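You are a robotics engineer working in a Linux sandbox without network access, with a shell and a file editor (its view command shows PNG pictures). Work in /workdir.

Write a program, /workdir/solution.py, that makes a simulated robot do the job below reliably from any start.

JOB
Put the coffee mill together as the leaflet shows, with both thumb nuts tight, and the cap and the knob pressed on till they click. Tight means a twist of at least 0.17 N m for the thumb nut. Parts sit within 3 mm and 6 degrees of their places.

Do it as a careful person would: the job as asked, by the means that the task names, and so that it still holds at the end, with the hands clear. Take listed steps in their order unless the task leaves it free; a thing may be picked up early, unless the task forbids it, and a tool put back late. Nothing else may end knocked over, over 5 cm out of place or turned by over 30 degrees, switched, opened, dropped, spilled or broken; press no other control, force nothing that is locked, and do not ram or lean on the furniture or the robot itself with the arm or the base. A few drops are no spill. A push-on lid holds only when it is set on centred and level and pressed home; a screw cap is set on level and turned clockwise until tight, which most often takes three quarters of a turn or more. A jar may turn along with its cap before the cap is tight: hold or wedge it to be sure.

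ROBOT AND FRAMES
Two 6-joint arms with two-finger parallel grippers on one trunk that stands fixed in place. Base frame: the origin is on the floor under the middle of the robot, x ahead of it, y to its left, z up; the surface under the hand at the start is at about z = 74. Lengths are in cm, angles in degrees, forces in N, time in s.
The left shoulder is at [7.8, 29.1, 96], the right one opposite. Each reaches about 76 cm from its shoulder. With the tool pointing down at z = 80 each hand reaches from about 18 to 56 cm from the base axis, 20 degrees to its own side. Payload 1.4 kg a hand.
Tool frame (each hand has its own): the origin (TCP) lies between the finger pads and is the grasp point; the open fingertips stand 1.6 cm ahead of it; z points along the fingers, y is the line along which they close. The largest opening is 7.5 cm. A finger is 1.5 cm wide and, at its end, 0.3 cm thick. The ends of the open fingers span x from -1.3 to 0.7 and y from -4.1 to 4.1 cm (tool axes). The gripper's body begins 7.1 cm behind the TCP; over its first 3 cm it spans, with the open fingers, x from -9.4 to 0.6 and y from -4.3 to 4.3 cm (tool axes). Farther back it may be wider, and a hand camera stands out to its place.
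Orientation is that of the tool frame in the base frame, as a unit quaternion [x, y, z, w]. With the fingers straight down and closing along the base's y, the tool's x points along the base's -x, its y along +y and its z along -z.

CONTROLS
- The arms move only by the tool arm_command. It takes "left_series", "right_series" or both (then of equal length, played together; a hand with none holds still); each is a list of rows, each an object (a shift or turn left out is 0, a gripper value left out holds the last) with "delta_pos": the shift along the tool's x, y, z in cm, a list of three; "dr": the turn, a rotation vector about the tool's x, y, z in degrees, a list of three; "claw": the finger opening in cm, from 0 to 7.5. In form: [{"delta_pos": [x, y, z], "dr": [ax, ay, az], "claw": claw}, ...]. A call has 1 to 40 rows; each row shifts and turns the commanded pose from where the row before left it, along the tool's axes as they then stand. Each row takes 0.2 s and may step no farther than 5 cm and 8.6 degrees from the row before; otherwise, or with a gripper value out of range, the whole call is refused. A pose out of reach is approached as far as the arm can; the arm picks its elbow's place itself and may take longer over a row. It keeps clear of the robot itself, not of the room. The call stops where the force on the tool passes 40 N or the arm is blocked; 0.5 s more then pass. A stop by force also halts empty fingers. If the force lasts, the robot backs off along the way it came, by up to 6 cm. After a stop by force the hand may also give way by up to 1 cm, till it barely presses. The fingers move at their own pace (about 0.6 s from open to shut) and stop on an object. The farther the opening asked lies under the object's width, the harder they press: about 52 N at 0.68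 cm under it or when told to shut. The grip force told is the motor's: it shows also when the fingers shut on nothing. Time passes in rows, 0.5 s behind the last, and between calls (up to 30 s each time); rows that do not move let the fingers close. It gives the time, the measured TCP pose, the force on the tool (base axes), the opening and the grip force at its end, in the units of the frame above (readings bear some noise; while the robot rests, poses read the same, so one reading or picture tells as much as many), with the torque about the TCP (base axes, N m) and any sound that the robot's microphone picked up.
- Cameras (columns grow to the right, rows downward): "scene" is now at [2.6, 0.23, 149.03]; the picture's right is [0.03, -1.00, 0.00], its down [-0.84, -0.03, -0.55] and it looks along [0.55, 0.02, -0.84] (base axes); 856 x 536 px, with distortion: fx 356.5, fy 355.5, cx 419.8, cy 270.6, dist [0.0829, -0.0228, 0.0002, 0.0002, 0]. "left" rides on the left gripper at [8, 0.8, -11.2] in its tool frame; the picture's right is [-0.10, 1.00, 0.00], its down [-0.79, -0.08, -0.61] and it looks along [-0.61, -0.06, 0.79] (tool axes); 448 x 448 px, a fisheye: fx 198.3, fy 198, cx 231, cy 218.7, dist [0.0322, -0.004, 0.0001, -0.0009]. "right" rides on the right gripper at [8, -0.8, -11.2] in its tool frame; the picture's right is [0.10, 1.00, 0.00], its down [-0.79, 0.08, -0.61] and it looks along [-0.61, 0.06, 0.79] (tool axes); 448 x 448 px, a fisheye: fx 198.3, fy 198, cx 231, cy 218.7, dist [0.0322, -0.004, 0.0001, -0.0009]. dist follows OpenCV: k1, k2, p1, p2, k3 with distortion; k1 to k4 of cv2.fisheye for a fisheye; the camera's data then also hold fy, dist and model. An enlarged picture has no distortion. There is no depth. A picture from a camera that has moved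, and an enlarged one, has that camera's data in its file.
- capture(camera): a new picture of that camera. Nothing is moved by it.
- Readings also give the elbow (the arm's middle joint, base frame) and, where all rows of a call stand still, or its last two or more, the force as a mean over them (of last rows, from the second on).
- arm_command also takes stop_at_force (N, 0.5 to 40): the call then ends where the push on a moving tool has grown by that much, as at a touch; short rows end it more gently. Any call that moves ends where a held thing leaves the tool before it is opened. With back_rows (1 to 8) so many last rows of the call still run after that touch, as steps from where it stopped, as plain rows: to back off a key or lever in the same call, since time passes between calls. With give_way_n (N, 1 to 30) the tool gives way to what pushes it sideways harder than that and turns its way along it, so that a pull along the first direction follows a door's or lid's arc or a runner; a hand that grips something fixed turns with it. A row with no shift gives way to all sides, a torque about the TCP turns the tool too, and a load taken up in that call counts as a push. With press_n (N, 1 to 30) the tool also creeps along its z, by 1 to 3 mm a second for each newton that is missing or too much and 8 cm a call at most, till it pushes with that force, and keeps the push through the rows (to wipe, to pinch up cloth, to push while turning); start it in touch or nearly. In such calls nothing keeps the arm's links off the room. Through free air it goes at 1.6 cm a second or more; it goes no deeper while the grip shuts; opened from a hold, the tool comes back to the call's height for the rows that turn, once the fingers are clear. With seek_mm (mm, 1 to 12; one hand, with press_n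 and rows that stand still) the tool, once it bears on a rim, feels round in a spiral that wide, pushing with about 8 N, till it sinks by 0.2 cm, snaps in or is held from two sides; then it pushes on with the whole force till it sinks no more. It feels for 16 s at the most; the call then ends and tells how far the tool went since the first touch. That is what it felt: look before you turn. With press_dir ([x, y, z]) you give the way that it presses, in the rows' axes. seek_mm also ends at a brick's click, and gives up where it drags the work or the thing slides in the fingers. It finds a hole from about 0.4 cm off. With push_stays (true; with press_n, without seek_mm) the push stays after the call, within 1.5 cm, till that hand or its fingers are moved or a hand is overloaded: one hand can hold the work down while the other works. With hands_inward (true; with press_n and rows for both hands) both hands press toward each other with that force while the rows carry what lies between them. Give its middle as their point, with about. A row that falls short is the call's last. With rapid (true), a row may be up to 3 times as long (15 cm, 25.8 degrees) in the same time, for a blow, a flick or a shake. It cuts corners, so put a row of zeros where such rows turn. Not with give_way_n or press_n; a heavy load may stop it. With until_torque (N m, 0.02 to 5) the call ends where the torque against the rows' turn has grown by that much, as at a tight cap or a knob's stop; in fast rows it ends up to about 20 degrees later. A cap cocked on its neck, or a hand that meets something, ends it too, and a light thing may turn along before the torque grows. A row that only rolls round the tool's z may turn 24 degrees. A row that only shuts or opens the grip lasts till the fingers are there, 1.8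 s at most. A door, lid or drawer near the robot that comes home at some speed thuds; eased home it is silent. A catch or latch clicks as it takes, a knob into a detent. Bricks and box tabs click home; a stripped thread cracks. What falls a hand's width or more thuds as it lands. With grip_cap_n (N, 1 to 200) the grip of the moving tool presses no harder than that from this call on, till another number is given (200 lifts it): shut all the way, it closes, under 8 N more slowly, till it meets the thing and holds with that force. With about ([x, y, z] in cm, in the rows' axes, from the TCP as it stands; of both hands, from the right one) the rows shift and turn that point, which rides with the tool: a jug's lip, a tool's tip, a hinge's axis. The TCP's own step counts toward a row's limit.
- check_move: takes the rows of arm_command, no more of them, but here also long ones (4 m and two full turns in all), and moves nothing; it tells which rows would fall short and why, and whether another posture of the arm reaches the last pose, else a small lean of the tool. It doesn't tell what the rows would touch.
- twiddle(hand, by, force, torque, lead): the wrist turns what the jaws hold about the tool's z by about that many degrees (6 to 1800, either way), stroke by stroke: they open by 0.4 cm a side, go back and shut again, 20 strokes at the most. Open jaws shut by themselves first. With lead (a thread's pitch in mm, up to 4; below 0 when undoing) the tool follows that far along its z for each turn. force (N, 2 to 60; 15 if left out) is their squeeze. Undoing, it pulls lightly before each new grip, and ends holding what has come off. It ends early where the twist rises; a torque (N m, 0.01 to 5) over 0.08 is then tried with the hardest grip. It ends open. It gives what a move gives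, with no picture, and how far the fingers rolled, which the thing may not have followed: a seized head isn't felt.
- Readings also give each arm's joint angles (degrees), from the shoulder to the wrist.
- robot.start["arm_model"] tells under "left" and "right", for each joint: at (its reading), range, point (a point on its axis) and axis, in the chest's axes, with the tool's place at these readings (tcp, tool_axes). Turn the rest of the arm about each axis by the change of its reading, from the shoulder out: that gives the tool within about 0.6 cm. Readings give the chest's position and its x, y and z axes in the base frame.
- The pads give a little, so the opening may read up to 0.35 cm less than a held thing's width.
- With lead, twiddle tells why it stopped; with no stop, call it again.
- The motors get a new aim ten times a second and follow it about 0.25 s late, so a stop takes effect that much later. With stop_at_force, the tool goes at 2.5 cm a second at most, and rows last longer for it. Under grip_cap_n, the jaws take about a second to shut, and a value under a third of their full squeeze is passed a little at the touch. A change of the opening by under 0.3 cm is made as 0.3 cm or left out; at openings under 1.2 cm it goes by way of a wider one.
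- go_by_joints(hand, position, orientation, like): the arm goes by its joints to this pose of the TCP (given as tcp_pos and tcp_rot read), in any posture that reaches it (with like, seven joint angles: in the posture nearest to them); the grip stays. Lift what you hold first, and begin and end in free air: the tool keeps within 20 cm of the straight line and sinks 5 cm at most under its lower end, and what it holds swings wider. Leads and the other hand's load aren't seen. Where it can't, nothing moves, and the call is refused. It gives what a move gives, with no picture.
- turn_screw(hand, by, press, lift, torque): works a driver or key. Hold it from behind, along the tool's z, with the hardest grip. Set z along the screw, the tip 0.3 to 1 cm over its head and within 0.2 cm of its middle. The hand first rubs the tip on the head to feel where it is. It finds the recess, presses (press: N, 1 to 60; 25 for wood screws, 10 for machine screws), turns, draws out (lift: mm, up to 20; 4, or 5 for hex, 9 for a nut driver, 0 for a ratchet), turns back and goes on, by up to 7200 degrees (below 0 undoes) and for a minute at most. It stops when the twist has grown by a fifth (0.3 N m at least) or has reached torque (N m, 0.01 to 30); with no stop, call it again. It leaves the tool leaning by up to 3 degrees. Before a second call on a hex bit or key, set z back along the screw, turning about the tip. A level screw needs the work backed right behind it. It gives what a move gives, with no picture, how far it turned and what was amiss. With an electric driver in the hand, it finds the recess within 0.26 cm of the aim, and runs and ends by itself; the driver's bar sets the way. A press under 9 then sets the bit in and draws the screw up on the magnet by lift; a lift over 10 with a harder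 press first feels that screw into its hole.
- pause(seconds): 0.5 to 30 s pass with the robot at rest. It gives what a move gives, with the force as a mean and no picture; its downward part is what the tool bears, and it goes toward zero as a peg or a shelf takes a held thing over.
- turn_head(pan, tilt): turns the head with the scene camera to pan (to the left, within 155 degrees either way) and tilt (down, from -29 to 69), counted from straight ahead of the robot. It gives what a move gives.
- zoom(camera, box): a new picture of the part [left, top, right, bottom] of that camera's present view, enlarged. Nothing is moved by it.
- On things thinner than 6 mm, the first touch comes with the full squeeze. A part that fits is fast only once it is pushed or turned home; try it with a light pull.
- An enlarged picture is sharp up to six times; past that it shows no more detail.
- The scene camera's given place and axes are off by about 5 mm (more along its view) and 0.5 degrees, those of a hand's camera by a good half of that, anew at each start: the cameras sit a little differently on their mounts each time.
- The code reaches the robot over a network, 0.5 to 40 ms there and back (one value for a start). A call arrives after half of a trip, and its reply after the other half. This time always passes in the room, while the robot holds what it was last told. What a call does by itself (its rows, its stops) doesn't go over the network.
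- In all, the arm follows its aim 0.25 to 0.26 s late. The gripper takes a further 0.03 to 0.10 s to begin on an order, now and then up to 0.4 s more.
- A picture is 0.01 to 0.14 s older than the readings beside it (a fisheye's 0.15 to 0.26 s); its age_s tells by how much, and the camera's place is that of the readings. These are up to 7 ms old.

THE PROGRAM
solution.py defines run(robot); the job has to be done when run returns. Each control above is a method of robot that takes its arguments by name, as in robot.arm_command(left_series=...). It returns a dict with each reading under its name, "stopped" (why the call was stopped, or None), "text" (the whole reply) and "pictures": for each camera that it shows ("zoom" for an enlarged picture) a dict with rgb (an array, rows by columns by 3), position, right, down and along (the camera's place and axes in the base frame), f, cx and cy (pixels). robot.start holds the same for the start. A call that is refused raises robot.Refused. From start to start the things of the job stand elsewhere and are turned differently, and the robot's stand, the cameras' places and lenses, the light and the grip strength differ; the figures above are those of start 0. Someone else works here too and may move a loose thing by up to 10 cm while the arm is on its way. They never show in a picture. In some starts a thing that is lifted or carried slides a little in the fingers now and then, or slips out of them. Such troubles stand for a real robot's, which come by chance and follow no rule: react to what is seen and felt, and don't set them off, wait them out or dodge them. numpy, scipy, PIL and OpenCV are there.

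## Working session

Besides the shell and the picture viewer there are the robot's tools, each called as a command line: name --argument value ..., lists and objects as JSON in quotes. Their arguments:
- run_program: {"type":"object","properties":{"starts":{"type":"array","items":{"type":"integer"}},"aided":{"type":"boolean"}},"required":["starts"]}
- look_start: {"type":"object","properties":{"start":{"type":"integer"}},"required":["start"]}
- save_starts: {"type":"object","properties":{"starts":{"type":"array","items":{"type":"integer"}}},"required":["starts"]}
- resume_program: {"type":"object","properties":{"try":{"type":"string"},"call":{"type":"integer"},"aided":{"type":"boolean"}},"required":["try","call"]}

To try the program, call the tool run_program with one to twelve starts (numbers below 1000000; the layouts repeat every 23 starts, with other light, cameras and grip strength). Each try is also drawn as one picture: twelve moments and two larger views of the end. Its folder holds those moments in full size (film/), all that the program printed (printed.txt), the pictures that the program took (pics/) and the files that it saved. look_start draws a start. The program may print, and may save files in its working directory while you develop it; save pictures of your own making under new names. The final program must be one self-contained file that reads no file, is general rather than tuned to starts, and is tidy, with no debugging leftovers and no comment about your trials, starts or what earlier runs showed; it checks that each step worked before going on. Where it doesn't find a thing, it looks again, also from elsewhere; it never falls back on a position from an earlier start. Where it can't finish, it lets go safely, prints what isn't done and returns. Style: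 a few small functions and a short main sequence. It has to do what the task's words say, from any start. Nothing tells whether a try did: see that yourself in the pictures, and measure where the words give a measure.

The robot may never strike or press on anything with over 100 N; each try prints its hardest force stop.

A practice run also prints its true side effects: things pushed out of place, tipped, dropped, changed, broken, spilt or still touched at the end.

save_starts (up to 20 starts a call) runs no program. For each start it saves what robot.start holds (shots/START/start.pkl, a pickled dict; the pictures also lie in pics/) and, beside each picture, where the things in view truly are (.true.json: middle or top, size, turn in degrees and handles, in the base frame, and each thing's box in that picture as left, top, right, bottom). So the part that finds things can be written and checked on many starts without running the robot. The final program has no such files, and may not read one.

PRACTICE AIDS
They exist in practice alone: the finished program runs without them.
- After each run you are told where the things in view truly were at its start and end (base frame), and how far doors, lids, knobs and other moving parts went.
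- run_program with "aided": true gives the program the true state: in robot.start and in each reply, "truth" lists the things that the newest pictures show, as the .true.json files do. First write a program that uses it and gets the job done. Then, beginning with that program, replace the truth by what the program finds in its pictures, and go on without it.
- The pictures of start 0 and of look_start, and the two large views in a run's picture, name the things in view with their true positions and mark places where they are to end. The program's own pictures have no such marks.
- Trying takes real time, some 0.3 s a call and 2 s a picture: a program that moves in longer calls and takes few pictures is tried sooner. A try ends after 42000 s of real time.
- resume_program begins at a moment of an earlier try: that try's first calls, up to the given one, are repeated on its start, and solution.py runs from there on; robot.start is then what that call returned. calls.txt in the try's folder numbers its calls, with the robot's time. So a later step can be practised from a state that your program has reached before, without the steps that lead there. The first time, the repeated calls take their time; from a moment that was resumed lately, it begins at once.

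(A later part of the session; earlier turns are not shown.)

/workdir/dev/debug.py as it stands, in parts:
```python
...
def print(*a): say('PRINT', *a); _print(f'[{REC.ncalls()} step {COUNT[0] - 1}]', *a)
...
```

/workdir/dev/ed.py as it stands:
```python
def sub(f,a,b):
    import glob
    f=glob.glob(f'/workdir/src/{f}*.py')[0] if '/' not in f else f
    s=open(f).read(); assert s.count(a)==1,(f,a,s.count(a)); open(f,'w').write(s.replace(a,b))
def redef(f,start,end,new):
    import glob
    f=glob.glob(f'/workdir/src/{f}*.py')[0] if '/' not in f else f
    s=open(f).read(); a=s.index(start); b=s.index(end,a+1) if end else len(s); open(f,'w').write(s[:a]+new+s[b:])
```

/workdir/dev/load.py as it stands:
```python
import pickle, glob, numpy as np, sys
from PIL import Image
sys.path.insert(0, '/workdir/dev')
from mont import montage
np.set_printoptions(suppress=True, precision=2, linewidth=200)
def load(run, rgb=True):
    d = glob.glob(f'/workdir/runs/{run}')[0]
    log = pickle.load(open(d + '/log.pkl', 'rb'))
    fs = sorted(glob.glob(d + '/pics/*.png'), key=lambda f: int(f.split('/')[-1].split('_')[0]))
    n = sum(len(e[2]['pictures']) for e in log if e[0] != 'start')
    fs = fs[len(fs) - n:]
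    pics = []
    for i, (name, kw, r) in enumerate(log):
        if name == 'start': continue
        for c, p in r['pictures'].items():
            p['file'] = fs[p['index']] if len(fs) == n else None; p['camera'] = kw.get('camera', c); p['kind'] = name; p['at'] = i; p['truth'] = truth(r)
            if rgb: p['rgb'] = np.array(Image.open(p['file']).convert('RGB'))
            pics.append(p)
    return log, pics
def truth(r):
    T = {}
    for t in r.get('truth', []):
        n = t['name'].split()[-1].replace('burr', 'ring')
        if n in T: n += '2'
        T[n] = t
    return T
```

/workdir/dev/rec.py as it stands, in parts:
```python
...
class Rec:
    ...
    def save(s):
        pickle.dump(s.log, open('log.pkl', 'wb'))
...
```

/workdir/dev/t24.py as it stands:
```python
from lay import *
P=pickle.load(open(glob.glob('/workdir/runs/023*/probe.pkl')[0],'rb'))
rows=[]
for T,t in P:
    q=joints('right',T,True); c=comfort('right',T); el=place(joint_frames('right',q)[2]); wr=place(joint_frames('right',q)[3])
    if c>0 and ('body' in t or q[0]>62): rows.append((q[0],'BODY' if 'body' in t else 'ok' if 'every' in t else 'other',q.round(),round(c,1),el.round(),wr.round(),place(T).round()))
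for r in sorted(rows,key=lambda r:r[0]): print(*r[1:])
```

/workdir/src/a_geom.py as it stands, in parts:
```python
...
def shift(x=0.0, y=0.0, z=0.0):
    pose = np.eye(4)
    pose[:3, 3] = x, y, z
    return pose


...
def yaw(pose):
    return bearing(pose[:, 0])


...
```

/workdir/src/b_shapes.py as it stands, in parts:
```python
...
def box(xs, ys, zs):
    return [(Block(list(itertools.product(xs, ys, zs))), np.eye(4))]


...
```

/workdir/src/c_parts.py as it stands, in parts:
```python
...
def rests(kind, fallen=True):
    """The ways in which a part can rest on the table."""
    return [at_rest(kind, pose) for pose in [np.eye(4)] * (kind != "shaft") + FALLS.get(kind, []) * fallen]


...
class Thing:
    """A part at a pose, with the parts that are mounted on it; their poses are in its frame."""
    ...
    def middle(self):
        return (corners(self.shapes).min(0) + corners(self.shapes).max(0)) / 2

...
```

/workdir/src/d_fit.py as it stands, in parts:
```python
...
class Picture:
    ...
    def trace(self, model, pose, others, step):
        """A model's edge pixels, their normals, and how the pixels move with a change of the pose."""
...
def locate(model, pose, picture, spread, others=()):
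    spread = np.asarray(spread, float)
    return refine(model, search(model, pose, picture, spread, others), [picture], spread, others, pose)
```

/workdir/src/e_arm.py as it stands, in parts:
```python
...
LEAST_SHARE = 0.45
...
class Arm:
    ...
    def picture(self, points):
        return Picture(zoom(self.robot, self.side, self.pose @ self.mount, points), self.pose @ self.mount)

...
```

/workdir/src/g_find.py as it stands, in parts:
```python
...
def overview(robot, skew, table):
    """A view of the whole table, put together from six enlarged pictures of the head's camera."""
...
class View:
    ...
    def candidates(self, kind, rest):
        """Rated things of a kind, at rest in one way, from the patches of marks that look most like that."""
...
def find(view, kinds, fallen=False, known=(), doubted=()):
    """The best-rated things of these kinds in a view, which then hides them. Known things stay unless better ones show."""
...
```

View /workdir/runs/050_start15/film.png

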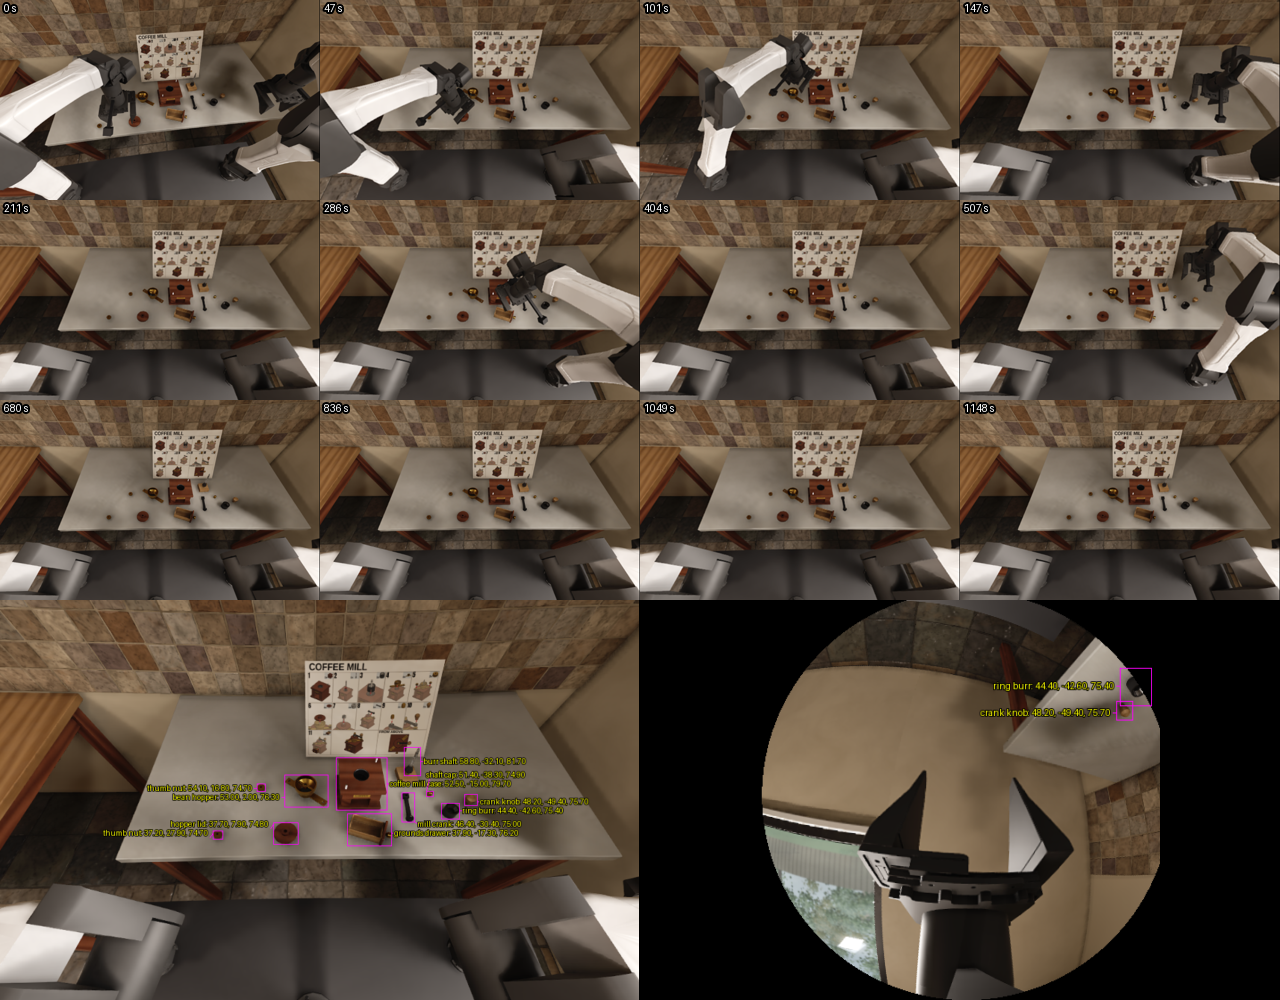

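```bash
cd /workdir; cat src/h_bench.py; head -30 runs/050_start15/calls.txt | cut -c1-150; ls dev
```

```text
# ---------------------------------------------------------------- getting about, picking up and putting down

PARKED = {side: tool_pose(side, [swing, -35, 125, 55, 0, 0]) for side, swing in (("left", 80), ("right", -80))}
ON_TABLE = np.array([0.6, 0.6, 0.03, 0.1, 0.1, 4])


class Bench:
    """The two arms, and what is known of the mill, the loose parts and the things that are to stay."""

    def __init__(self, robot):
        self.robot, self.heard = robot, set()
        self.arms = {side: Arm(robot, side, self.heard) for side in SHOULDER}
        self.mill, self.loose, self.fixed, self.table = None, [], [], None
        self.doubted = []  # things that a hand did not find where the head saw them
        self.tried = []  # the last grip, and those like it
        self.skew = np.eye(4)  # takes what the head sees to where the arms find it

    @property
    def things(self):
        return [self.mill, *self.loose, *self.fixed] if self.mill else []

    def points(self, *left_out):
        return points_of(self.things, *left_out)

    def missing(self, kinds):
        known = [*self.things, *self.mill.parts, *(arm.load for arm in self.arms.values() if arm.load)]
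        return list((Counter(kinds) - Counter(thing.kind for thing in known)).elements())

    def near(self, arm, thing=None):
        """The shapes that may hide a thing from an arm's camera."""
        return [shape for other in self.things if other is not thing and norm(gap(other.pose, arm.pose)[:2]) < 22
                for shape in other.shapes]

    def travel(self, arm, goal, claw=None, above=TABLE):
        hand = fingers(arm.width if claw is None else claw)
        if arm.load:
            own = corners(arm.load.model)
            hand += posed(box(*zip(own.min(0), own.max(0))), arm.load.pose)
        goal = raised(arm.side, joints(arm.side, goal), hand, above)
        path = route(arm.side, arm.angles, goal, hand, self.points(), arm.load, self.table)
        stopped = arm.play(path + arm.sag, claw=claw)["stopped"]
        if stopped or norm(gap(arm.pose, tool_pose(arm.side, goal))[:3]) > 3.5:
            if berth(arm.side, arm.pose) < 3:
                arm.follow([shift(3, 0, 2) @ arm.pose])
            raise Trouble(f"the {arm.side} arm met something on its way")

    def park(self, but=None):
        for arm in self.arms.values():
            if arm.side != but and norm(gap(arm.pose, PARKED[arm.side])[:3]) > 4:
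                self.travel(arm, PARKED[arm.side])

    def use(self, side):
        """One arm, with the other one out of its way."""
        self.park(but=side)
        return self.arms[side]

    def watch_mill(self, arm):
        focus = corners(self.mill.shapes)
        if arm.pose[2, 3] < TABLE + DECK:
            focus = focus[focus[:, 2] < TABLE + DECK]
        elif self.mill.parts:
            focus = focus[focus[:, 2] > TABLE + DECK - 2]
        arm.watch(self.mill, self.near(arm, self.mill), focus)

    def view_mill(self, arm, aside=0, lean=20, reach=50):
        self.travel(arm, viewpoint(arm.side, top_of(self.mill), aside, lean, reach), claw=7.5)
        self.watch_mill(arm)

    def approach(self, arm, pose, claw=None):
        """Brings the tool to a pose in the mill's frame, and looks at the mill from above it first."""
        arm.expect(ON_TABLE * [0.5, 0.5, 1, 1, 1, 0.3])
        for level in min(top_of(self.mill)[2] + 1.5, TABLE + pose[2, 3] + 4), TABLE:
            if norm(gap(arm.pose, self.mill.pose @ pose)[:3]) > 2:
                self.travel(arm, self.mill.pose @ pose, claw, level)
                self.watch_mill(arm)
                claw = None
        if claw is not None:
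            arm.grip(claw)


def top_of(thing):
    return np.r_[place(thing.pose)[:2], thing.points[:, 2].max()]


def reach_for(bench, arm, thing, grip, claw, height):
    """Brings the hand to a height over its grip on a thing that stands on the table, by two looks at the thing."""
    planned = thing.pose
    bench.travel(arm, shift(z=height + 3) @ planned @ grip.pose, claw)
    tilting = min(tilt(rest_of(thing) @ inv(planned)) / 3, 3) if thing.kind != "shaft" else 1
    arm.expect(ON_TABLE + [0, 0, tilting / 15, tilting, tilting, 8 * lying(thing)])
    arm.watch(thing, bench.near(arm, thing), corners(thing.shapes))
    if norm(gap(planned, thing.pose)[:2]) > 2.5:
        raise Trouble(f"the {thing.kind} has been moved")
    arm.settle(shift(z=height) @ thing.pose @ grip.pose, 0.2)
    arm.watch(thing, bench.near(arm, thing), corners(thing.shapes))
    if norm(gap(arm.pose, thing.pose @ grip.pose)[:2]) > 0.25:
        arm.ease(shift(z=height) @ thing.pose @ grip.pose)


def reach_down(arm, thing, grip):
    arm.ease(thing.pose @ grip.pose)
    miss = norm(gap(arm.pose, thing.pose @ grip.pose)[:3])
    if miss > 0.55:
        raise Trouble(f"the fingers did not get down to the {thing.kind}")
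    if miss > 0.18:
        arm.settle(thing.pose @ grip.pose, 0.15)


def pick_up(bench, arm, thing, grip, errand=None):
    bench.doubted.append(Thing(thing.kind, thing.pose))
    bench.tried = [other for other in GRIPS[thing.kind] if norm(gap(other.pose, grip.pose)[3:]) < 40]
    reach_for(bench, arm, thing, grip, opening(grip), hover(thing, grip))
    with arm.leaving(np.array([0, 0, 2.5])):
        reach_down(arm, thing, grip)
        held = inv(arm.pose) @ thing.pose
        arm.grip(0)
        if arm.width < 0.03 or abs(arm.width + 0.15 - grip.width) > 0.4:
            raise Trouble(f"the fingers did not close on the {thing.kind}")
        bench.loose.remove(thing)
        bench.doubted.clear()
        arm.hold(Thing(thing.kind, held), thing.pose, errand)
    arm.see_load(bench.near(arm))


def put_down(bench, arm, spot):
    def tool(height):
        return shift(z=height) @ spot @ inv(arm.load.pose)

    bench.travel(arm, tool(3.5))
    with contextlib.suppress(Trouble):
        arm.see_load(bench.near(arm))
    arm.settle(tool(1.3), 0.15, at_worst=3)
    with arm.leaving(np.array([0, 0, 4])):
        arm.ease(tool(-0.2))
        bench.loose.append(Thing(arm.load.kind, spot))
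        arm.let_go()


def put_back(bench):
    """Sets a load down where it stood; if it has turned in the fingers too far for that, on a spot that suits the arm."""
    for arm in bench.arms.values():
        if arm.load:
            spots = np.array([arm.origin, *free_spots(Thing(arm.load.kind, arm.origin), bench.things, bench.table)[0]])
            tools = spots @ inv(arm.load.pose)
            spare = comfort(arm.side, tools).clip(None, 20) - 0.01 * norm(spots[:, :3, 3] - place(arm.origin), axis=1)
            order = [0] if spare[0] > -1 else np.argsort(-spare)[:50]
            put_down(bench, arm, spots[next((k for k in order if free(arm.side, tools[[k]], arm.width + 1, bench.points())), 0)])


def draw_closer(bench, thing):
    """Draws a part that no grip gets at over the table with the shut fingers."""
    side, way = plan_draw(thing, [other for other in bench.things if other is not thing], bench.table)
    arm, poses = bench.use(side), inv(thing.pose) @ way
    bench.doubted.append(Thing(thing.kind, thing.pose))
    reach_for(bench, arm, thing, Grip(poses[0], 0, 0), 0.3, hover(thing, Grip(poses[0], 0, 0)) + 1.3)
    with arm.leaving(np.array([0, 0, 2])):
        arm.ease(thing.pose @ poses[0])
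        arm.follow(thing.pose @ poses[[0, 0, 0, *range(9)]], force=(0, 0, 0 if lying(thing) else -4))
        arm.follow([shift(z=1) @ arm.pose])
    survey(bench)


def stop_over(bench, thing, site, barred=()):
    """Moves a part to a spot from which it can go onto a mill at the site; first, if need be, a part in its way."""
    others, seat = [other for other in bench.things if other is not thing], SEATS[thing.kind]
    ways, plan = ways_in(thing.kind, site @ seated(seat.base).pose, open_places(bench.mill, thing.kind)), None
    if pickable(thing, others):
        plan = plan_stopover(thing, ways, others, mill_before(thing.kind, site), barred, bench.table)
    else:
        for other in bench.loose:
            if pickable(other, bench.things) and pickable(thing, [rest for rest in others if rest is not other]):
                return stop_over(bench, other, site, barred)
    if not plan:
        return draw_closer(bench, thing)
    side, grip, spot = plan
    pick_up(bench, bench.use(side), thing, grip)
    put_down(bench, bench.arms[side], spot)
    if lying(thing):  # it may have rolled or tipped on
        bench.loose.pop()
        survey(bench)


1 5.7 s arm_command
2 10.3 s arm_command
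3 11.4 s turn_head
4 11.4 s capture
5 11.4 s zoom
6 11.5 s zoom
7 11.5 s zoom
8 11.6 s zoom
9 11.6 s zoom
10 11.6 s zoom
11 15.5 s zoom
12 47.3 s arm_command
13 47.3 s zoom
14 49.3 s arm_command
15 49.3 s zoom
16 50.0 s zoom
17 53.6 s arm_command
18 53.6 s zoom
19 54.0 s zoom
20 58.1 s arm_command
21 58.1 s zoom
22 58.4 s zoom
23 66.6 s arm_command
24 71.8 s arm_command
25 71.8 s zoom
26 73.8 s arm_command
27 73.8 s zoom
28 74.5 s zoom
29 77.5 s arm_command
30 77.5 s zoom
arm0.py
base0.py
bundle.py
calls.py
cam.pkl
debug.py
dry.sh
dry0.txt
ed.py
exp.py
fake.py
fing.py
fing2.py
j1.txt
j2.txt
jit.txt
kin.pkl
lay.py
load.py
mk.py
mk.sh
mont.py
o1.txt
o2.txt
par.json
pm.py
rec.py
resee.py
stats.py
stub.py
sv.py
t1.py
t10.py
t11.py
t12.py
t13.py
t14.py
t15.py
t16.py
t17.py
t18.py
t19.py
t2.py
t20.py
t21.py
t22.py
t23.py
t24.py
t25.py
t26.py
t27.py
t28.py
t29.py
t3.py
t30.py
t4.py
t5.py
t6.py
t7.py
t8.py
t9.py
tables.pkl
```

```bash
cd /workdir; sed -n 1,150p src/i_steps.py; cat dev/lay.py; cat tmp/t24.py
```

```text
# ---------------------------------------------------------------- looking things over

LARGE = ["drawer", "hopper", "lid"]
SMALL = ["shaft", "crank", "ring", "knob", "nut", "nut", "cap", "spacer"]
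TOPS = {"case": (4.3, DECK), "holder": (1.7, 2), "lid": (2.1, 0.706)}  # how far out and how high a part may rest on them


def find_mill(bench, view):
    found = find(view, ["case"], known=[bench.mill] * bool(bench.mill))
    if not found:
        raise Trouble("the case is not in sight")
    case, period = found[0], 90
    if not bench.mill or not bench.mill.parts:
        case, period = Thing("case", case.pose), 180
        face_case(case, [view.enlarge(around(corners(case.shapes), 1.5))])
    if bench.mill:
        bench.mill.pose = case.pose @ turn(z=period * round((yaw(bench.mill.pose) - yaw(case.pose)) / period))
    else:
        bench.mill, bench.table = case, view.table
    view.hide(bench.mill.shapes)


def survey(bench):
    """Finds the things on the table with the head's camera."""
    bench.park()
    view, again = overview(bench.robot, bench.skew, bench.table), bool(bench.mill)
    find_mill(bench, view)
    known = [thing for thing in bench.things if not any(alike(thing, other) for other in bench.doubted)]
    bench.loose = []
    bench.fixed = find(view, ["leaflet"], known=known) + find(view, ["holder"], known=known)
    for holder in bench.fixed:
        shaft = Thing("shaft", shift(z=1) @ holder.pose)
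        if holder.kind == "holder" and bench.missing(["shaft"]):
            if locate(shaft.model, shaft.pose, view.picture, [0.1, 0.1, 0.1, 1.5, 1.5, 2], view.hidden).share > LEAST_SHARE:
                bench.loose.append(shaft)
                view.hide(shaft.shapes)
    for kinds in LARGE, SMALL:
        bench.loose += find(view, bench.missing(kinds), again, known, bench.doubted)


def look_around(bench, kinds):
    """Searches for missing parts with the hands' cameras, first where the head cannot see."""
    behind = place(bench.mill.pose)[:2] * (1 + 14 / norm(place(bench.mill.pose)[:2]))
    spots = [(x, y) for x in (22, 38, 54) for y in (-13, 13, -38, 38) if bench.table.margin([x, y]) > -8]
    for side, spot in [*((side, behind) for side in SHOULDER), *((nearer(spot), spot) for spot in spots)]:
        if not bench.missing(kinds):
            return
        arm = bench.use(side)
        bench.travel(arm, viewpoint(side, np.r_[spot, TABLE + 12], 0, 20, 50), claw=7.5)
        view = View(arm.picture(carry(standing(*spot), [(15, 0, 0), (0, 15, 0), (-12, 0, 0), (0, -15, 0)])), arm.picture, bench.table)
        view.hide(arm.hand() + [shape for thing in bench.things for shape in thing.shapes])
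        found = find(view, bench.missing(LARGE + SMALL), True, doubted=bench.doubted)
        bench.loose += [thing for thing in found if not any(overlap(thing, other) for other in bench.loose)]
    if bench.missing(kinds):
        raise Trouble(f"the {bench.missing(kinds)[0]} is nowhere to be seen")


def look_on_top(bench, kind):
    """Searches for a part that has dropped onto another thing."""
    bench.park()
    view = overview(bench.robot, bench.skew, bench.table)
    view.hide([shape for thing in bench.things for shape in thing.shapes])
    for thing in [thing for thing in bench.things if thing.kind in TOPS]:
        out, height = TOPS[thing.kind]
        spots = carry(thing.pose, [(x, y, height) for x, y in itertools.product((-out, 0, out), repeat=2) if x or y])
        part = view.look_closer(kind, spots, out / 3.5, bench.doubted, thing.points[thing.points[:, 2] > spots[0, 2] + 0.4])
        if part:
            return bench.loose.append(part)
    raise Trouble(f"the {kind} is nowhere to be seen")


def learn_arms(bench):
    """Learns the errors of the arms and the head, and where the case has its opening, from three looks with each hand."""
    case, first, pictures = bench.mill, bench.mill.pose, []
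    for side in SHOULDER:
        arm = bench.use(side)
        bench.travel(arm, viewpoint(side, top_of(case), 0, 10, 30), claw=7.5)
        arm.find_fingers()
        arm.expect(ON_TABLE)
        for view in (0, 10, 30), (-30, 20, 55), (30, 30, 55):
            bench.view_mill(arm, *view)
            pictures.append(arm.picture(around(corners(case.shapes), 1)))
    face_case(case, pictures)
    skew = shift(*gap(first, case.pose)[:2])
    bench.skew = skew @ bench.skew
    for thing in bench.loose + bench.fixed:
        thing.pose = skew @ thing.pose


# ---------------------------------------------------------------- setting the case where the arms can work on it


def clear_site(bench, site):
    """Takes away the parts that the case would push along, or that the mill would put out of reach."""
    case, moves = bench.mill, not at_site(bench.mill, site)
    track = [Thing("case", pose) for pose in slide_way(case.pose, site)[::4]]
    for thing in [thing for thing in bench.loose if thing.kind != "shaft"]:
        in_way = moves and swept(case, place(site)[:2], thing) < 1.5
        if in_way or not pickable(thing, [mill_before(thing.kind, site)]):
            if thing in bench.loose and pickable(thing, bench.things):
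                stop_over(bench, thing, site, track)


def at_site(case, site, within=1.2):
    return norm(gap(case.pose, site) * [1, 1, 0, 0, 0, 0.3]) < within


def slide_case(bench, arm, grip, way):
    """Pinches the deck between its bore and its edge, takes most of the case's weight and slides it along the way."""
    case, goal = bench.mill, way[-1] @ grip.pose
    lift = (0, 0, 5.5), place(inv(grip.pose))
    reach_for(bench, arm, case, grip, opening(grip), 2.5)
    with arm.leaving(np.array([0, 0, 2])):
        reach_down(arm, case, grip)
        arm.grip(0)
        arm.follow([arm.pose, *way @ grip.pose], *lift)
        aim = goal
        for _ in range(3):
            if abs(arm.width - grip.width) > 0.8:
                raise Trouble("the fingers lost the case")
            arm.play(shaken([arm.posture(aim, *lift)] * 6, 1.2, 0))
            aim = nudged(aim, gap(arm.pose, goal).clip(-2, 2) * [0.8, 0.8, 0, 0, 0, 0.8])
        slid = arm.pose @ inv(grip.pose)
        case.pose = standing(*place(slid @ shift(z=DECK))[:2], yaw(slid))
        arm.follow([case.pose @ grip.pose])
    arm.expect(ON_TABLE)
    bench.watch_mill(arm)


def set_case(bench):
    """Brings the case to a site where the arms can do every step."""
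    put_back(bench)
    look_around(bench, LARGE + SMALL)
    case, site = bench.mill, choose_site(bench.mill, bench.loose, bench.fixed, bench.table)
    clear_site(bench, site)
    for within in np.linspace(1.2, 2.4, 7):
        if at_site(case, site, within):
            return
        side, grip, way = plan_slide(case, site, bench.points(case))
        slide_case(bench, bench.use(side), grip, way)
    raise Trouble("the case does not follow the hand")


# ---------------------------------------------------------------- fitting the parts

SPOTS = np.mgrid[-0.45:0.46:0.03, -0.45:0.46:0.03].reshape(2, -1).T


def feel_for_hole(arm, tool, where, push, most_twist):
    """Pecks at the likeliest spots, one after the other and with more and more twist, till the load sinks in."""
import sys,glob,time,json
sys.path.insert(0,'/workdir/dev')
from load import *
for f in sorted(glob.glob('/workdir/src/[a-z]_*.py')): exec(compile(open(f).read(),f,'exec'))
def true_pose(n, t):
    T = shift(*t['centre'][:2], t['foot_top_z'][0]) @ turn(z=t['yaw'])
    return T @ shift(-4.2) if n == 'crank' else T @ turn(z=45) if n == 'hopper' else T
def layout(s):
    log,pics=load(f'005_start{s}' if s else '010_start0',False); T={}
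    for e in (log if s else log[:6]): T.update(truth(e[2]))
    if 'holder' not in T: T['holder']=dict(T['shaft'],foot_top_z=[74,76])
    return [Thing(n.strip('2'),true_pose(n.strip('2'),t)) for n,t in T.items() if n!='leaflet']
class Hull:
    def __init__(s,things,wide=False): s.e=ConvexHull(np.vstack([t.points[:,:2] for t in things]+[[(33,-45),(33,35),(60,-45),(60,35)]]*wide)).equations
    def margin(s,p): return 2-(np.asarray(p)@s.e[:,:2].T+s.e[:,2]).max(-1)
import sys; sys.path.insert(0,'/workdir/dev')
from resee import *
import lay
def view(run,call):
    kw=[kw for name,kw,r in pickle.load(open(f'/workdir/runs/{run}/log.pkl','rb')) if name=='note' and kw['what']=='overview' and kw['call']>=call][0]
    rgb=np.array(Image.open(f"/workdir/runs/{run}/o{kw['call']:04d}.png").convert('RGB'))
    pic=Picture(dict(rgb=rgb,f=1000,cx=1010,cy=430),kw['pose']); return View(pic,lambda p:pic),[unplain(t) for t in kw['things']]
S=[]; l0=lay.locate
def l(*a):
    f=l0(*a); S.append(f); return f
lay.locate=l
if sys.argv[1]=='a':
    v,th=view('041_start211',185); v.hide([s for t in th if t.kind in('case','holder','leaflet') for s in t.shapes]); t0=time.time()
    for t in find(v,['hopper'],True): print(t.kind,t.middle.round(1),place(t.pose),tilt(t.pose),yaw(t.pose),time.time()-t0,[round(f.share,2) for f in S[-13:]])
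else:
    v,th=view('041_start101',290); v.hide([s for t in th for s in t.shapes])
    for kind in sys.argv[2:]:
      for thing in [t for t in th if t.kind in TOPS]:
        out, height = TOPS[thing.kind]; t0=time.time(); S.clear()
        spots = carry(thing.pose, [(x, y, height) for x, y in itertools.product((-out, 0, out), repeat=2) if x or y])
        p = v.look_closer(kind, spots, out / 3.5, [], thing.points[thing.points[:, 2] > spots[0, 2] + 0.4])
        print(kind,thing.kind,p and (p.middle.round(1),round(tilt(p.pose)),[(round(f.share,2),f.count) for f in S if f.pose is p.pose]),round(time.time()-t0),sorted([(round(f.share,2),f.count) for f in S])[-3:],flush=True)
```

```bash
cd /workdir; cat runs/050_start15/pics/007_zoom.json; echo; sed -n 1,126p src/d_fit.py; ls runs/050_start15/pics/*scene.png runs/050_start17/pics/*scene.png | xargs -n1 basename | tr '\n' ' '
```

```text
{"position": [2.48, 0.01, 148.9], "right": [0.0015, -1.0, 0.0], "down": [-0.848, -0.0013, -0.5299], "along": [0.5299, 0.0008, -0.848], "f": 1127.0, "cx": 1176.5, "cy": 508.2, "age_s": 0.032}
# ---------------------------------------------------------------- fitting a model to the edges in pictures


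def camera_pose(data):
    return np.r_[np.c_[data["right"], data["down"], data["along"], data["position"]], [[0, 0, 0, 1]]]


class Picture:
    """A picture without distortion, and the pose of its camera."""

    def __init__(self, data, pose=None):
        self.rgb, self.f, self.centre = data["rgb"], data["f"], np.array([data["cx"], data["cy"]])
        self.pose = camera_pose(data) if pose is None else pose
        self.size = np.array(self.rgb.shape[1::-1])
        self.smooth = cv2.GaussianBlur(self.rgb.astype(np.float32), (0, 0), 0.8)
        self.grain = max(0.4, np.median(norm(self.smooth[::5, 2::5] - self.smooth[::5, :-2:5], axis=2)) / 2)

    def pixels(self, points):
        local = (points - self.pose[:3, 3]) @ self.pose[:3, :3]
        return self.centre + self.f * local[..., :2] / np.maximum(local[..., 2:], 0.1)

    def on_level(self, pixels, z):
        rays = (np.asarray(pixels) - self.centre) / self.f @ self.pose[:3, :2].T + self.pose[:3, 2]
        return place(self.pose) + rays * (z - self.pose[2, 3]) / rays[..., 2:]

    def scale(self, point):
        return self.f / max(carry(inv(self.pose), point)[2], 1.0)

    def trace(self, model, pose, others, step):
        """A model's edge pixels, their normals, and how the pixels move with a change of the pose."""
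        points, directions = outline(posed(model, pose), place(self.pose), step / self.scale(place(pose)), others)
        pixels = self.pixels(points)
        inside = ((pixels > 2) & (pixels < self.size - 3)).all(1)
        points, directions, pixels = points[inside], directions[inside], pixels[inside]
        normals = (self.pixels(points + 1e-3 * directions) - pixels) @ [[0, 1], [-1, 0]]
        moves = [axis + 0 * points for axis in np.eye(3)] + [np.cross(np.radians(axis), points - place(pose)) for axis in np.eye(3)]
        flow = np.stack([self.pixels(points + 1e-3 * move) - pixels for move in moves], -1) * 1e3
        return pixels, normals / (norm(normals, axis=1)[:, None] + 1e-12), flow

    def edges_across(self, pixels, normals, reach):
        """Offsets and strengths (0 to 1) of the picture's edges along each normal."""
        offsets = np.arange(-reach - 4.0, reach + 5)
        spots = (pixels[:, None, None] + normals[:, None, None] * offsets[:, None]
                 + (normals @ [[0, 1], [-1, 0]])[:, None, None] * np.linspace(-3, 3, 5)[:, None, None])
        strips = cv2.remap(self.smooth, spots.reshape(len(pixels), -1, 2).astype(np.float32), None, cv2.INTER_CUBIC,
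                           borderMode=cv2.BORDER_REPLICATE).reshape(len(pixels), 5, -1, 3)
        across = norm(np.gradient(strips.mean(1), axis=1), axis=2)
        along = norm(strips[:, 3:].mean(1) - strips[:, :2].mean(1), axis=2)[:, 4:-4] / 4.5
        before, here, after = across[:, 3:-5], across[:, 4:-4], across[:, 5:-3]
        clear = (here - 2 * along - 0.5 * np.minimum(across[:, 1:-7], across[:, 7:-1]) - 0.3 * self.grain).clip(0)
        strength = ((here > before) & (here >= after)) * clear / (clear + 1.5 * self.grain)
        return offsets[4:-4] + 0.5 * (after - before) / (2 * here - before - after).clip(1e-3), strength

    def edge_maps(self, low, high, cell):
        """For eight directions, how edgy each cell of a part of the picture is."""
        fine = max(1.0, cell / 3)
        size = np.maximum(((high - low) / fine).astype(int), 8)
        part = cv2.warpAffine(cv2.GaussianBlur(self.smooth, (0, 0), 0.7 * fine), np.c_[np.eye(2), -low] / fine,
                              tuple(size), borderMode=cv2.BORDER_REPLICATE)
        down, right = np.gradient(part, axis=(0, 1))
        angles = np.arange(8, dtype=np.float32) * np.pi / 8
        steep = np.array([norm(right * np.cos(a) + down * np.sin(a), axis=2) for a in angles])
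        clear = (steep - 2 * np.roll(steep, 4, 0) - ndimage.grey_opening(steep, (1, 7, 7)) - 0.5 * self.grain).clip(0)
        return clear / (clear + 1.0 + self.grain), fine


def search(model, pose, picture, spread, others=()):
    """The rough pose, within about twice the spread, at which most of a model's edges show in the picture."""
    size = np.ptp(picture.pixels(corners(posed(model, pose))), axis=0).clip(20, 500).mean()
    pixels, normals, flow = picture.trace(model, pose, others, max(2.0, size / 25))
    if len(pixels) < 10:
        return pose
    margin = (2.5 * norm(flow * spread, axis=2).max(0) + 0.1 * size).clip(0, 250)
    low, cell = (pixels.min(0) - margin).clip(0), max(1.0, size / 70)
    maps, fine = picture.edge_maps(low, np.minimum(pixels.max(0) + margin, picture.size), cell)
    layers = np.round(np.arctan2(normals[:, 1], normals[:, 0]) * 8 / np.pi).astype(int) % 8
    stir = np.einsum("nki,nkj->ij", flow * spread, flow * spread) / len(pixels)
    random, best = np.random.default_rng(0), np.zeros((1, 6))
    for wander, slack in (1e3, 4), (4, 2), (2, 1), (1, 0.5):
        width = 2 * int(slack * cell / fine * 0.6) + 1
        wide = ndimage.uniform_filter(ndimage.maximum_filter(maps, (1, width, width)), (1, width, width))
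        wide -= 0.7 * ndimage.uniform_filter(wide, (1, 4 * width + 9, 4 * width + 9))
        steps = random.multivariate_normal(np.zeros(6), inv(np.eye(6) + 4 * stir / (wander * cell)**2), 4000)
        tries = np.r_[best, np.resize(best, steps.shape) + steps * (1 if wander > 4 else 0.7)]
        spots = ((pixels - low)[:, :, None] + flow * spread @ tries.T) / fine + 0.5
        rows, columns = spots[:, 1].clip(0, wide.shape[1] - 1).astype(int), spots[:, 0].clip(0, wide.shape[2] - 1).astype(int)
        scores = wide[layers[:, None], rows, columns].mean(0) - 0.002 * (tries**2).sum(1)
        best = tries[np.argsort(-scores)[:int(20 * slack)]]
    return nudged(pose, best[0] * spread)


@dataclass
class Fit:
    pose: np.ndarray
    share: float  # of the model's edge points that were found in the picture
    count: int = 0
    doubt: np.ndarray = None  # the pose's covariance


def refine(model, pose, pictures, spread, others=(), expected=None, reach=6):
    """Draws a model's edges onto the pictures'."""
    expected, share = pose if expected is None else expected, 0.0
    stiffness = np.diag(np.maximum(spread, 1e-4)**-2.0)
    for blurs in np.geomspace(reach / 2, 0.7, 18).reshape(3, 6):
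        traces = [(picture, *picture.trace(model, pose, others, 4)) for picture in pictures]
        found = [(*picture.edges_across(pixels, normals, reach), np.einsum("nk,nkj->nj", normals, flow))
                 for picture, pixels, normals, flow in traces if len(pixels) > 5]
        if not found:
            return Fit(pose, 0.0)
        offsets, strength, slopes = (np.vstack(column) for column in zip(*found))
        change, pull = np.zeros(6), gap(pose, expected)
        for blur in np.repeat(blurs, 3):
            miss = offsets - (slopes @ change)[:, None]
            weights = strength * np.exp(-0.5 * (miss / blur)**2)
            weights /= weights.sum(1, keepdims=True) + 0.25
            normal = 0.3 * slopes.T * weights.sum(1) @ slopes + stiffness
            change = np.linalg.solve(normal, 0.3 * slopes.T @ (weights * offsets).sum(1) + stiffness @ pull)
        pose, share = nudged(pose, change), (2 * strength * np.exp(-0.5 * miss**2)).max(1).clip(0, 1).mean()
    return Fit(pose, float(share), len(offsets), inv(normal) * len(offsets) / 40)


def locate(model, pose, picture, spread, others=()):
    spread = np.asarray(spread, float)
    return refine(model, search(model, pose, picture, spread, others), [picture], spread, others, pose)


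000_scene.png 006_scene.png 085_scene.png 132_scene.png 176_scene.png 219_scene.png 261_scene.png 303_scene.png 000_scene.png 005_scene.png 211_scene.png 268_scene.png 281_scene.png 490_scene.png 502_scene.png 565_scene.png 577_scene.png 640_scene.png 651_scene.png 714_scene.png 725_scene.png 788_scene.png 799_scene.png 862_scene.png 873_scene.png 936_scene.png 
```

```bash
cd /workdir; cat > dev/rp.py <<'E'
# replay of saved pictures of an unaided run
import sys; sys.path.insert(0,'/workdir/dev')
from lay import *
import os
from PIL import Image
class Replay:
    def __init__(s,run,k):
        s.files=sorted(glob.glob(f'/workdir/runs/{run}/pics/*.png'),key=lambda f:int(os.path.basename(f).split('_')[0]))
        s.i=[int(os.path.basename(f).split('_')[0]) for f in s.files].index(k)
    def nxt(s):
        f=s.files[s.i]; s.i+=1; d=json.load(open(f[:-3]+'json')); d['rgb']=np.array(Image.open(f).convert('RGB')); return d
    def turn_head(s,**k): pass
    def capture(s,camera): return dict(pictures={camera:s.nxt()})
    def zoom(s,camera,box): return dict(pictures={'zoom':s.nxt()})
def ov(run,k,table=None,skew=np.eye(4)):
    r=Replay(run,k); v=overview(r,skew,table); v.enlarge=lambda p:v.picture; return v
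def draw(pic,things,f,box=None,sc=1):
    im=pic.rgb.copy()
    if box is not None: im=im[box[1]:box[3],box[0]:box[2]]
    im=cv2.resize(im,None,fx=sc,fy=sc,interpolation=cv2.INTER_CUBIC); o=np.array(box[:2]) if box is not None else 0
    for t in things:
        for p in pic.trace(t.model,t.pose,(),2)[0]:
            cv2.circle(im,tuple(((p-o+.5)*sc-.5).round().astype(int).tolist()),0,(0,255,0),-1)
    Image.fromarray(im).save(f)
E
cat > tmp/t32.py <<'E'
import sys; sys.path.insert(0,'/workdir/dev')
from rp import *
for k in 6,85,132:
    v=ov('050_start15',k)
    c=find(v,['case']); l=find(v,['leaflet']); 
    print([(round(s,2),t.middle.round(1)) for s,t in v.candidates('holder',rests('holder')[0])])
    h=find(v,['holder'])
    print([(t.kind,t.middle.round(1),round(yaw(t.pose))) for t in c+l+h])
    for holder in h:
        s=Thing('shaft',shift(z=1)@holder.pose); print(locate(s.model,s.pose,v.picture,[0.1, 0.1, 0.1, 1.5, 1.5, 2], v.hidden))
    draw(v.picture,c+l+h,f'/workdir/tmp/a{k}.png',(1000,100,1600,560),2)
print(LEAST_SHARE)
E
python tmp/t32.py
```

```text
Traceback (most recent call last):
  File "/workdir/tmp/t32.py", line 4, in <module>
    v=ov('050_start15',k)
  File "/workdir/dev/rp.py", line 16, in ov
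    r=Replay(run,k); v=overview(r,skew,table); v.enlarge=lambda p:v.picture; return v
                       ~~~~~~~~^^^^^^^^^^^^^^
  File "/workdir/src/g_find.py", line 14, in overview
    tile = zoom(robot, "scene", pose, carry(pose, [[x, y - 0.235, 1], [x, y + 0.235, 1]]))
  File "/workdir/src/e_arm.py", line 11, in zoom
    lens, local = robot.start["pictures"][camera], carry(inv(pose), points)
                  ^^^^^^^^^^^
AttributeError: 'Replay' object has no attribute 'start'
```

```bash
cd /workdir; python - <<'E'
import sys; sys.path.insert(0,'/workdir/dev')
from ed import *
sub('/workdir/dev/rp.py',"    def nxt(s):","        s.start=dict(pictures={c:dict(json.load(open(f'/workdir/runs/{run}/pics/000_{c}.json')),rgb=np.array(Image.open(f'/workdir/runs/{run}/pics/000_{c}.png').convert('RGB'))) for c in ('scene','left','right')})\n    def nxt(s):")
E
sed -n 1,36p src/e_arm.py; python tmp/t32.py
```

```text
# ---------------------------------------------------------------- cameras and arms

STIFFNESS = np.array([60, 68, 70, 14, 5, 3.5])  # of each joint, N m a radian
SHAKE = np.array([0.4, 1, -1.2, 0.6, 0.6, 0.7])  # degrees that free each joint from its friction
DRIFT = np.diag([0.05] * 6 + [0.02] * 6 + [0.08, 0.08, 0.05, 0.05, 0.05, 0.2])**2  # of the errors and a thing between looks
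LEAST_SHARE = 0.45


def zoom(robot, camera, pose, points):
    """An enlarged picture that takes in the points, from a camera that is at the pose."""
    lens, local = robot.start["pictures"][camera], carry(inv(pose), points)
    size, flat = np.array(lens["rgb"].shape[1::-1]), (local[:, :2] / local[:, 2:].clip(1)).clip(-1.2, 1.2)
    height = size[1] * max((np.ptp(flat, axis=0) / size).max(), 1 / (6 * lens["f"]))
    ends = (flat.min(0) + flat.max(0)) / 2 + [[0, -height / 2], [0, height / 2]]
    aside = norm(ends, axis=1)[:, None]
    out = np.arctan(aside) if lens.get("model") == "fisheye" else aside
    pixels = [lens["cx"], lens["cy"]] + lens["f"] * ends * (out + lens["dist"][0] * out**3) / aside
    part = np.r_[(pixels.min(0) - [8, 0]).clip(0, size - 16), (pixels.max(0) + [8, 0]).clip(16, size)]
    return robot.zoom(camera=camera, box=part.tolist())["pictures"]["zoom"]


def around(points, margin):
    return (np.reshape(points, (-1, 1, 3)) + margin * np.r_[np.eye(3), -np.eye(3)]).reshape(-1, 3)


def line(start, end, step):
    """Poses from after the start to the end, at most a step (cm) or twice as many degrees apart."""
    change = gap(start, end)
    count = int(max(norm(change[:3]), norm(change[3:]) / 2) / step) + 1
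    return [nudged(start, change * (k + 1) / count) for k in range(count)]


def shaken(postures, first, last):
    """The postures with a shake that goes from one strength to another."""
    return [q + SHAKE * (-1)**k * size for k, (q, size) in enumerate(zip(postures, np.linspace(first, last, len(postures))))]

[(np.float64(0.28), array([ 74.7, -31.4,  75. ])), (np.float64(0.27), array([ 74.7, -31.4,  75. ])), (np.float64(0.29), array([ 74.6, -31.3,  75. ])), (np.float64(0.13), array([ 75.1, -32. ,  75. ])), (np.float64(0.62), array([ 39.7, -14. ,  75. ])), (np.float64(0.63), array([ 39.7, -14. ,  75. ])), (np.float64(0.62), array([ 39.7, -14. ,  75. ])), (np.float64(0.35), array([ 74.2, -14.9,  75. ])), (np.float64(0.35), array([ 74.2, -14.9,  75. ])), (np.float64(0.29), array([ 73.9, -14.7,  75. ])), (np.float64(0.34), array([ 74.2, -14.9,  75. ])), (np.float64(0.3), array([ 74.3, -15.1,  75. ])), (np.float64(0.31), array([ 74.3, -15.1,  75. ])), (np.float64(0.32), array([ 74.2, -14.9,  75. ])), (np.float64(0.3), array([ 74.3, -15.1,  75. ])), (np.float64(0.02), array([37.2,  9.1, 75. ])), (np.float64(0.02), array([37.2,  9.1, 75. ])), (np.float64(0.01), array([37.4,  7.7, 75. ])), (np.float64(0.05), array([37.7,  8. , 75. ])), (np.float64(0.02), array([37.4,  9. , 75. ])), (np.float64(0.05), array([37.8,  8. , 75. ])), (np.float64(0.03), array([37.5,  7.8, 75. ])), (np.float64(0.05), array([37.7,  8. , 75. ])), (np.float64(0.03), array([37.4,  9. , 75. ]))]
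[('case', array([ 53.2, -14.5,  79.6]), 91), ('holder', array([ 39.7, -14. ,  75. ]), 71)]
Fit(pose=array([[  0.32,  -0.95,   0.02,  39.7 ],
       [  0.95,   0.32,  -0.02, -14.07],
       [  0.01,   0.02,   1.  ,  75.03],
       [  0.  ,   0.  ,   0.  ,   1.  ]]), share=0.08469375560579129, count=132, doubt=array([[ 0.02, -0.  , -0.  , -0.  , -0.1 , -0.  ],
       [-0.  ,  0.03,  0.  ,  0.12, -0.02, -0.01],
       [-0.  ,  0.  ,  0.03, -0.03, -0.05, -0.  ],
       [-0.  ,  0.12, -0.03,  1.07,  0.8 ,  0.42],
       [-0.1 , -0.02, -0.05,  0.8 ,  2.88, -0.31],
       [-0.  , -0.01, -0.  ,  0.42, -0.31, 13.12]]))
[(np.float64(0.27), array([ 74.7, -31.4,  75. ])), (np.float64(0.28), array([ 74.6, -31.4,  75. ])), (np.float64(0.29), array([ 74.6, -31.3,  75. ])), (np.float64(0.12), array([ 74.6, -32. ,  75. ])), (np.float64(0.64), array([ 39.7, -14. ,  75. ])), (np.float64(0.65), array([ 39.7, -14. ,  75. ])), (np.float64(0.63), array([ 39.7, -14. ,  75. ])), (np.float64(0.34), array([ 74.2, -14.9,  75. ])), (np.float64(0.34), array([ 74.2, -14.9,  75. ])), (np.float64(0.3), array([ 73.9, -14.8,  75. ])), (np.float64(0.33), array([ 74.3, -14.9,  75. ])), (np.float64(0.32), array([ 74.1, -15.1,  75. ])), (np.float64(0.31), array([ 74.3, -15.1,  75. ])), (np.float64(0.32), array([ 73.1, -15. ,  75. ])), (np.float64(0.3), array([ 74.3, -15.1,  75. ])), (np.float64(0.04), array([37. ,  8.8, 75. ])), (np.float64(0.03), array([37. ,  8.8, 75. ])), (np.float64(-0.0), array([37.3,  7.7, 75. ])), (np.float64(0.04), array([37.6,  8.1, 75. ])), (np.float64(0.02), array([37.6,  7.8, 75. ])), (np.float64(0.04), array([37.8,  7.7, 75. ])), (np.float64(0.02), array([37.4,  9. , 75. ])), (np.float64(0.04), array([37.8,  7.7, 75. ])), (np.float64(0.03), array([37.4,  9. , 75. ]))]
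[('case', array([ 53.2, -14.5,  79.6]), 91), ('holder', array([ 39.7, -14. ,  75. ]), 71)]
Fit(pose=array([[  0.32,  -0.95,  -0.02,  39.61],
       [  0.95,   0.32,  -0.01, -14.04],
       [  0.01,  -0.01,   1.  ,  74.98],
       [  0.  ,   0.  ,   0.  ,   1.  ]]), share=0.057704224403051695, count=132, doubt=array([[ 0.02,  0.  , -0.  ,  0.01, -0.1 , -0.  ],
       [ 0.  ,  0.03,  0.  ,  0.12, -0.01,  0.  ],
       [-0.  ,  0.  ,  0.03, -0.02, -0.06, -0.  ],
       [ 0.01,  0.12, -0.02,  2.5 , -0.37, -0.09],
       [-0.1 , -0.01, -0.06, -0.37,  1.42, -0.07],
       [-0.  ,  0.  , -0.  , -0.09, -0.07, 13.18]]))
[(np.float64(0.28), array([ 74.7, -31.3,  75. ])), (np.float64(0.27), array([ 74.7, -31.4,  75. ])), (np.float64(0.28), array([ 74.6, -31.3,  75. ])), (np.float64(0.14), array([ 75.1, -32. ,  75. ])), (np.float64(0.63), array([ 39.7, -14. ,  75. ])), (np.float64(0.63), array([ 39.7, -14. ,  75. ])), (np.float64(0.62), array([ 39.7, -14. ,  75. ])), (np.float64(0.34), array([ 74.2, -14.9,  75. ])), (np.float64(0.34), array([ 74.2, -14.9,  75. ])), (np.float64(0.28), array([ 73.9, -14.7,  75. ])), (np.float64(0.33), array([ 74.2, -14.9,  75. ])), (np.float64(0.31), array([ 74.3, -15.1,  75. ])), (np.float64(0.31), array([ 74.3, -15.1,  75. ])), (np.float64(0.33), array([ 74.2, -14.9,  75. ])), (np.float64(0.28), array([ 74.3, -15.1,  75. ])), (np.float64(0.05), array([37. ,  8.8, 75. ])), (np.float64(-0.0), array([37.2,  9.1, 75. ])), (np.float64(0.01), array([37.4,  7.7, 75. ])), (np.float64(0.05), array([37.7,  8.1, 75. ])), (np.float64(0.02), array([37.4,  7.8, 75. ])), (np.float64(0.02), array([37.4,  9. , 75. ])), (np.float64(0.04), array([37.6,  7.6, 75. ])), (np.float64(0.03), array([37.6,  7.6, 75. ])), (np.float64(0.02), array([37.5,  9. , 75. ]))]
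[('case', array([ 53.2, -14.5,  79.6]), 91), ('holder', array([ 39.7, -14. ,  75. ]), 71)]
Fit(pose=array([[  0.33,  -0.95,   0.03,  39.69],
       [  0.95,   0.32,  -0.03, -14.05],
       [  0.01,   0.03,   1.  ,  75.03],
       [  0.  ,   0.  ,   0.  ,   1.  ]]), share=0.07727891280856648, count=132, doubt=array([[ 0.03, -0.  , -0.  ,  0.  , -0.11, -0.  ],
       [-0.  ,  0.03,  0.  ,  0.13, -0.  , -0.01],
       [-0.  ,  0.  ,  0.03, -0.03, -0.07, -0.  ],
       [ 0.  ,  0.13, -0.03,  0.92,  0.2 ,  0.37],
       [-0.11, -0.  , -0.07,  0.2 ,  1.27, -0.3 ],
       [-0.  , -0.01, -0.  ,  0.37, -0.3 , 13.13]]))
0.45
```

```bash
cd /workdir; cat > tmp/t33.py <<'E'
import sys; sys.path.insert(0,'/workdir/dev')
from rp import *
v=ov(sys.argv[1],int(sys.argv[2]))
c=find(v,['case']); print([(round(s,2),t.middle.round(1),round(yaw(t.pose))) for s,t in v.candidates('leaflet',rests('leaflet')[0])])
im=v.picture.rgb.copy(); 
m=np.stack([v.masks['holder']*255,v.masks['leaflet']*255,v.open*128],-1).astype(np.uint8)
Image.fromarray(np.vstack([im,m])).resize((1414,1176)).save('/workdir/tmp/a.png')
E
python tmp/t33.py 050_start15 6
```

```text
[(np.float64(0.29), array([ 72.9, -16.4,  86.4]), -30), (np.float64(0.32), array([ 74.8, -16.1,  86.4]), -17), (np.float64(0.31), array([ 70. , -14.1,  86.4]), -40)]
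```

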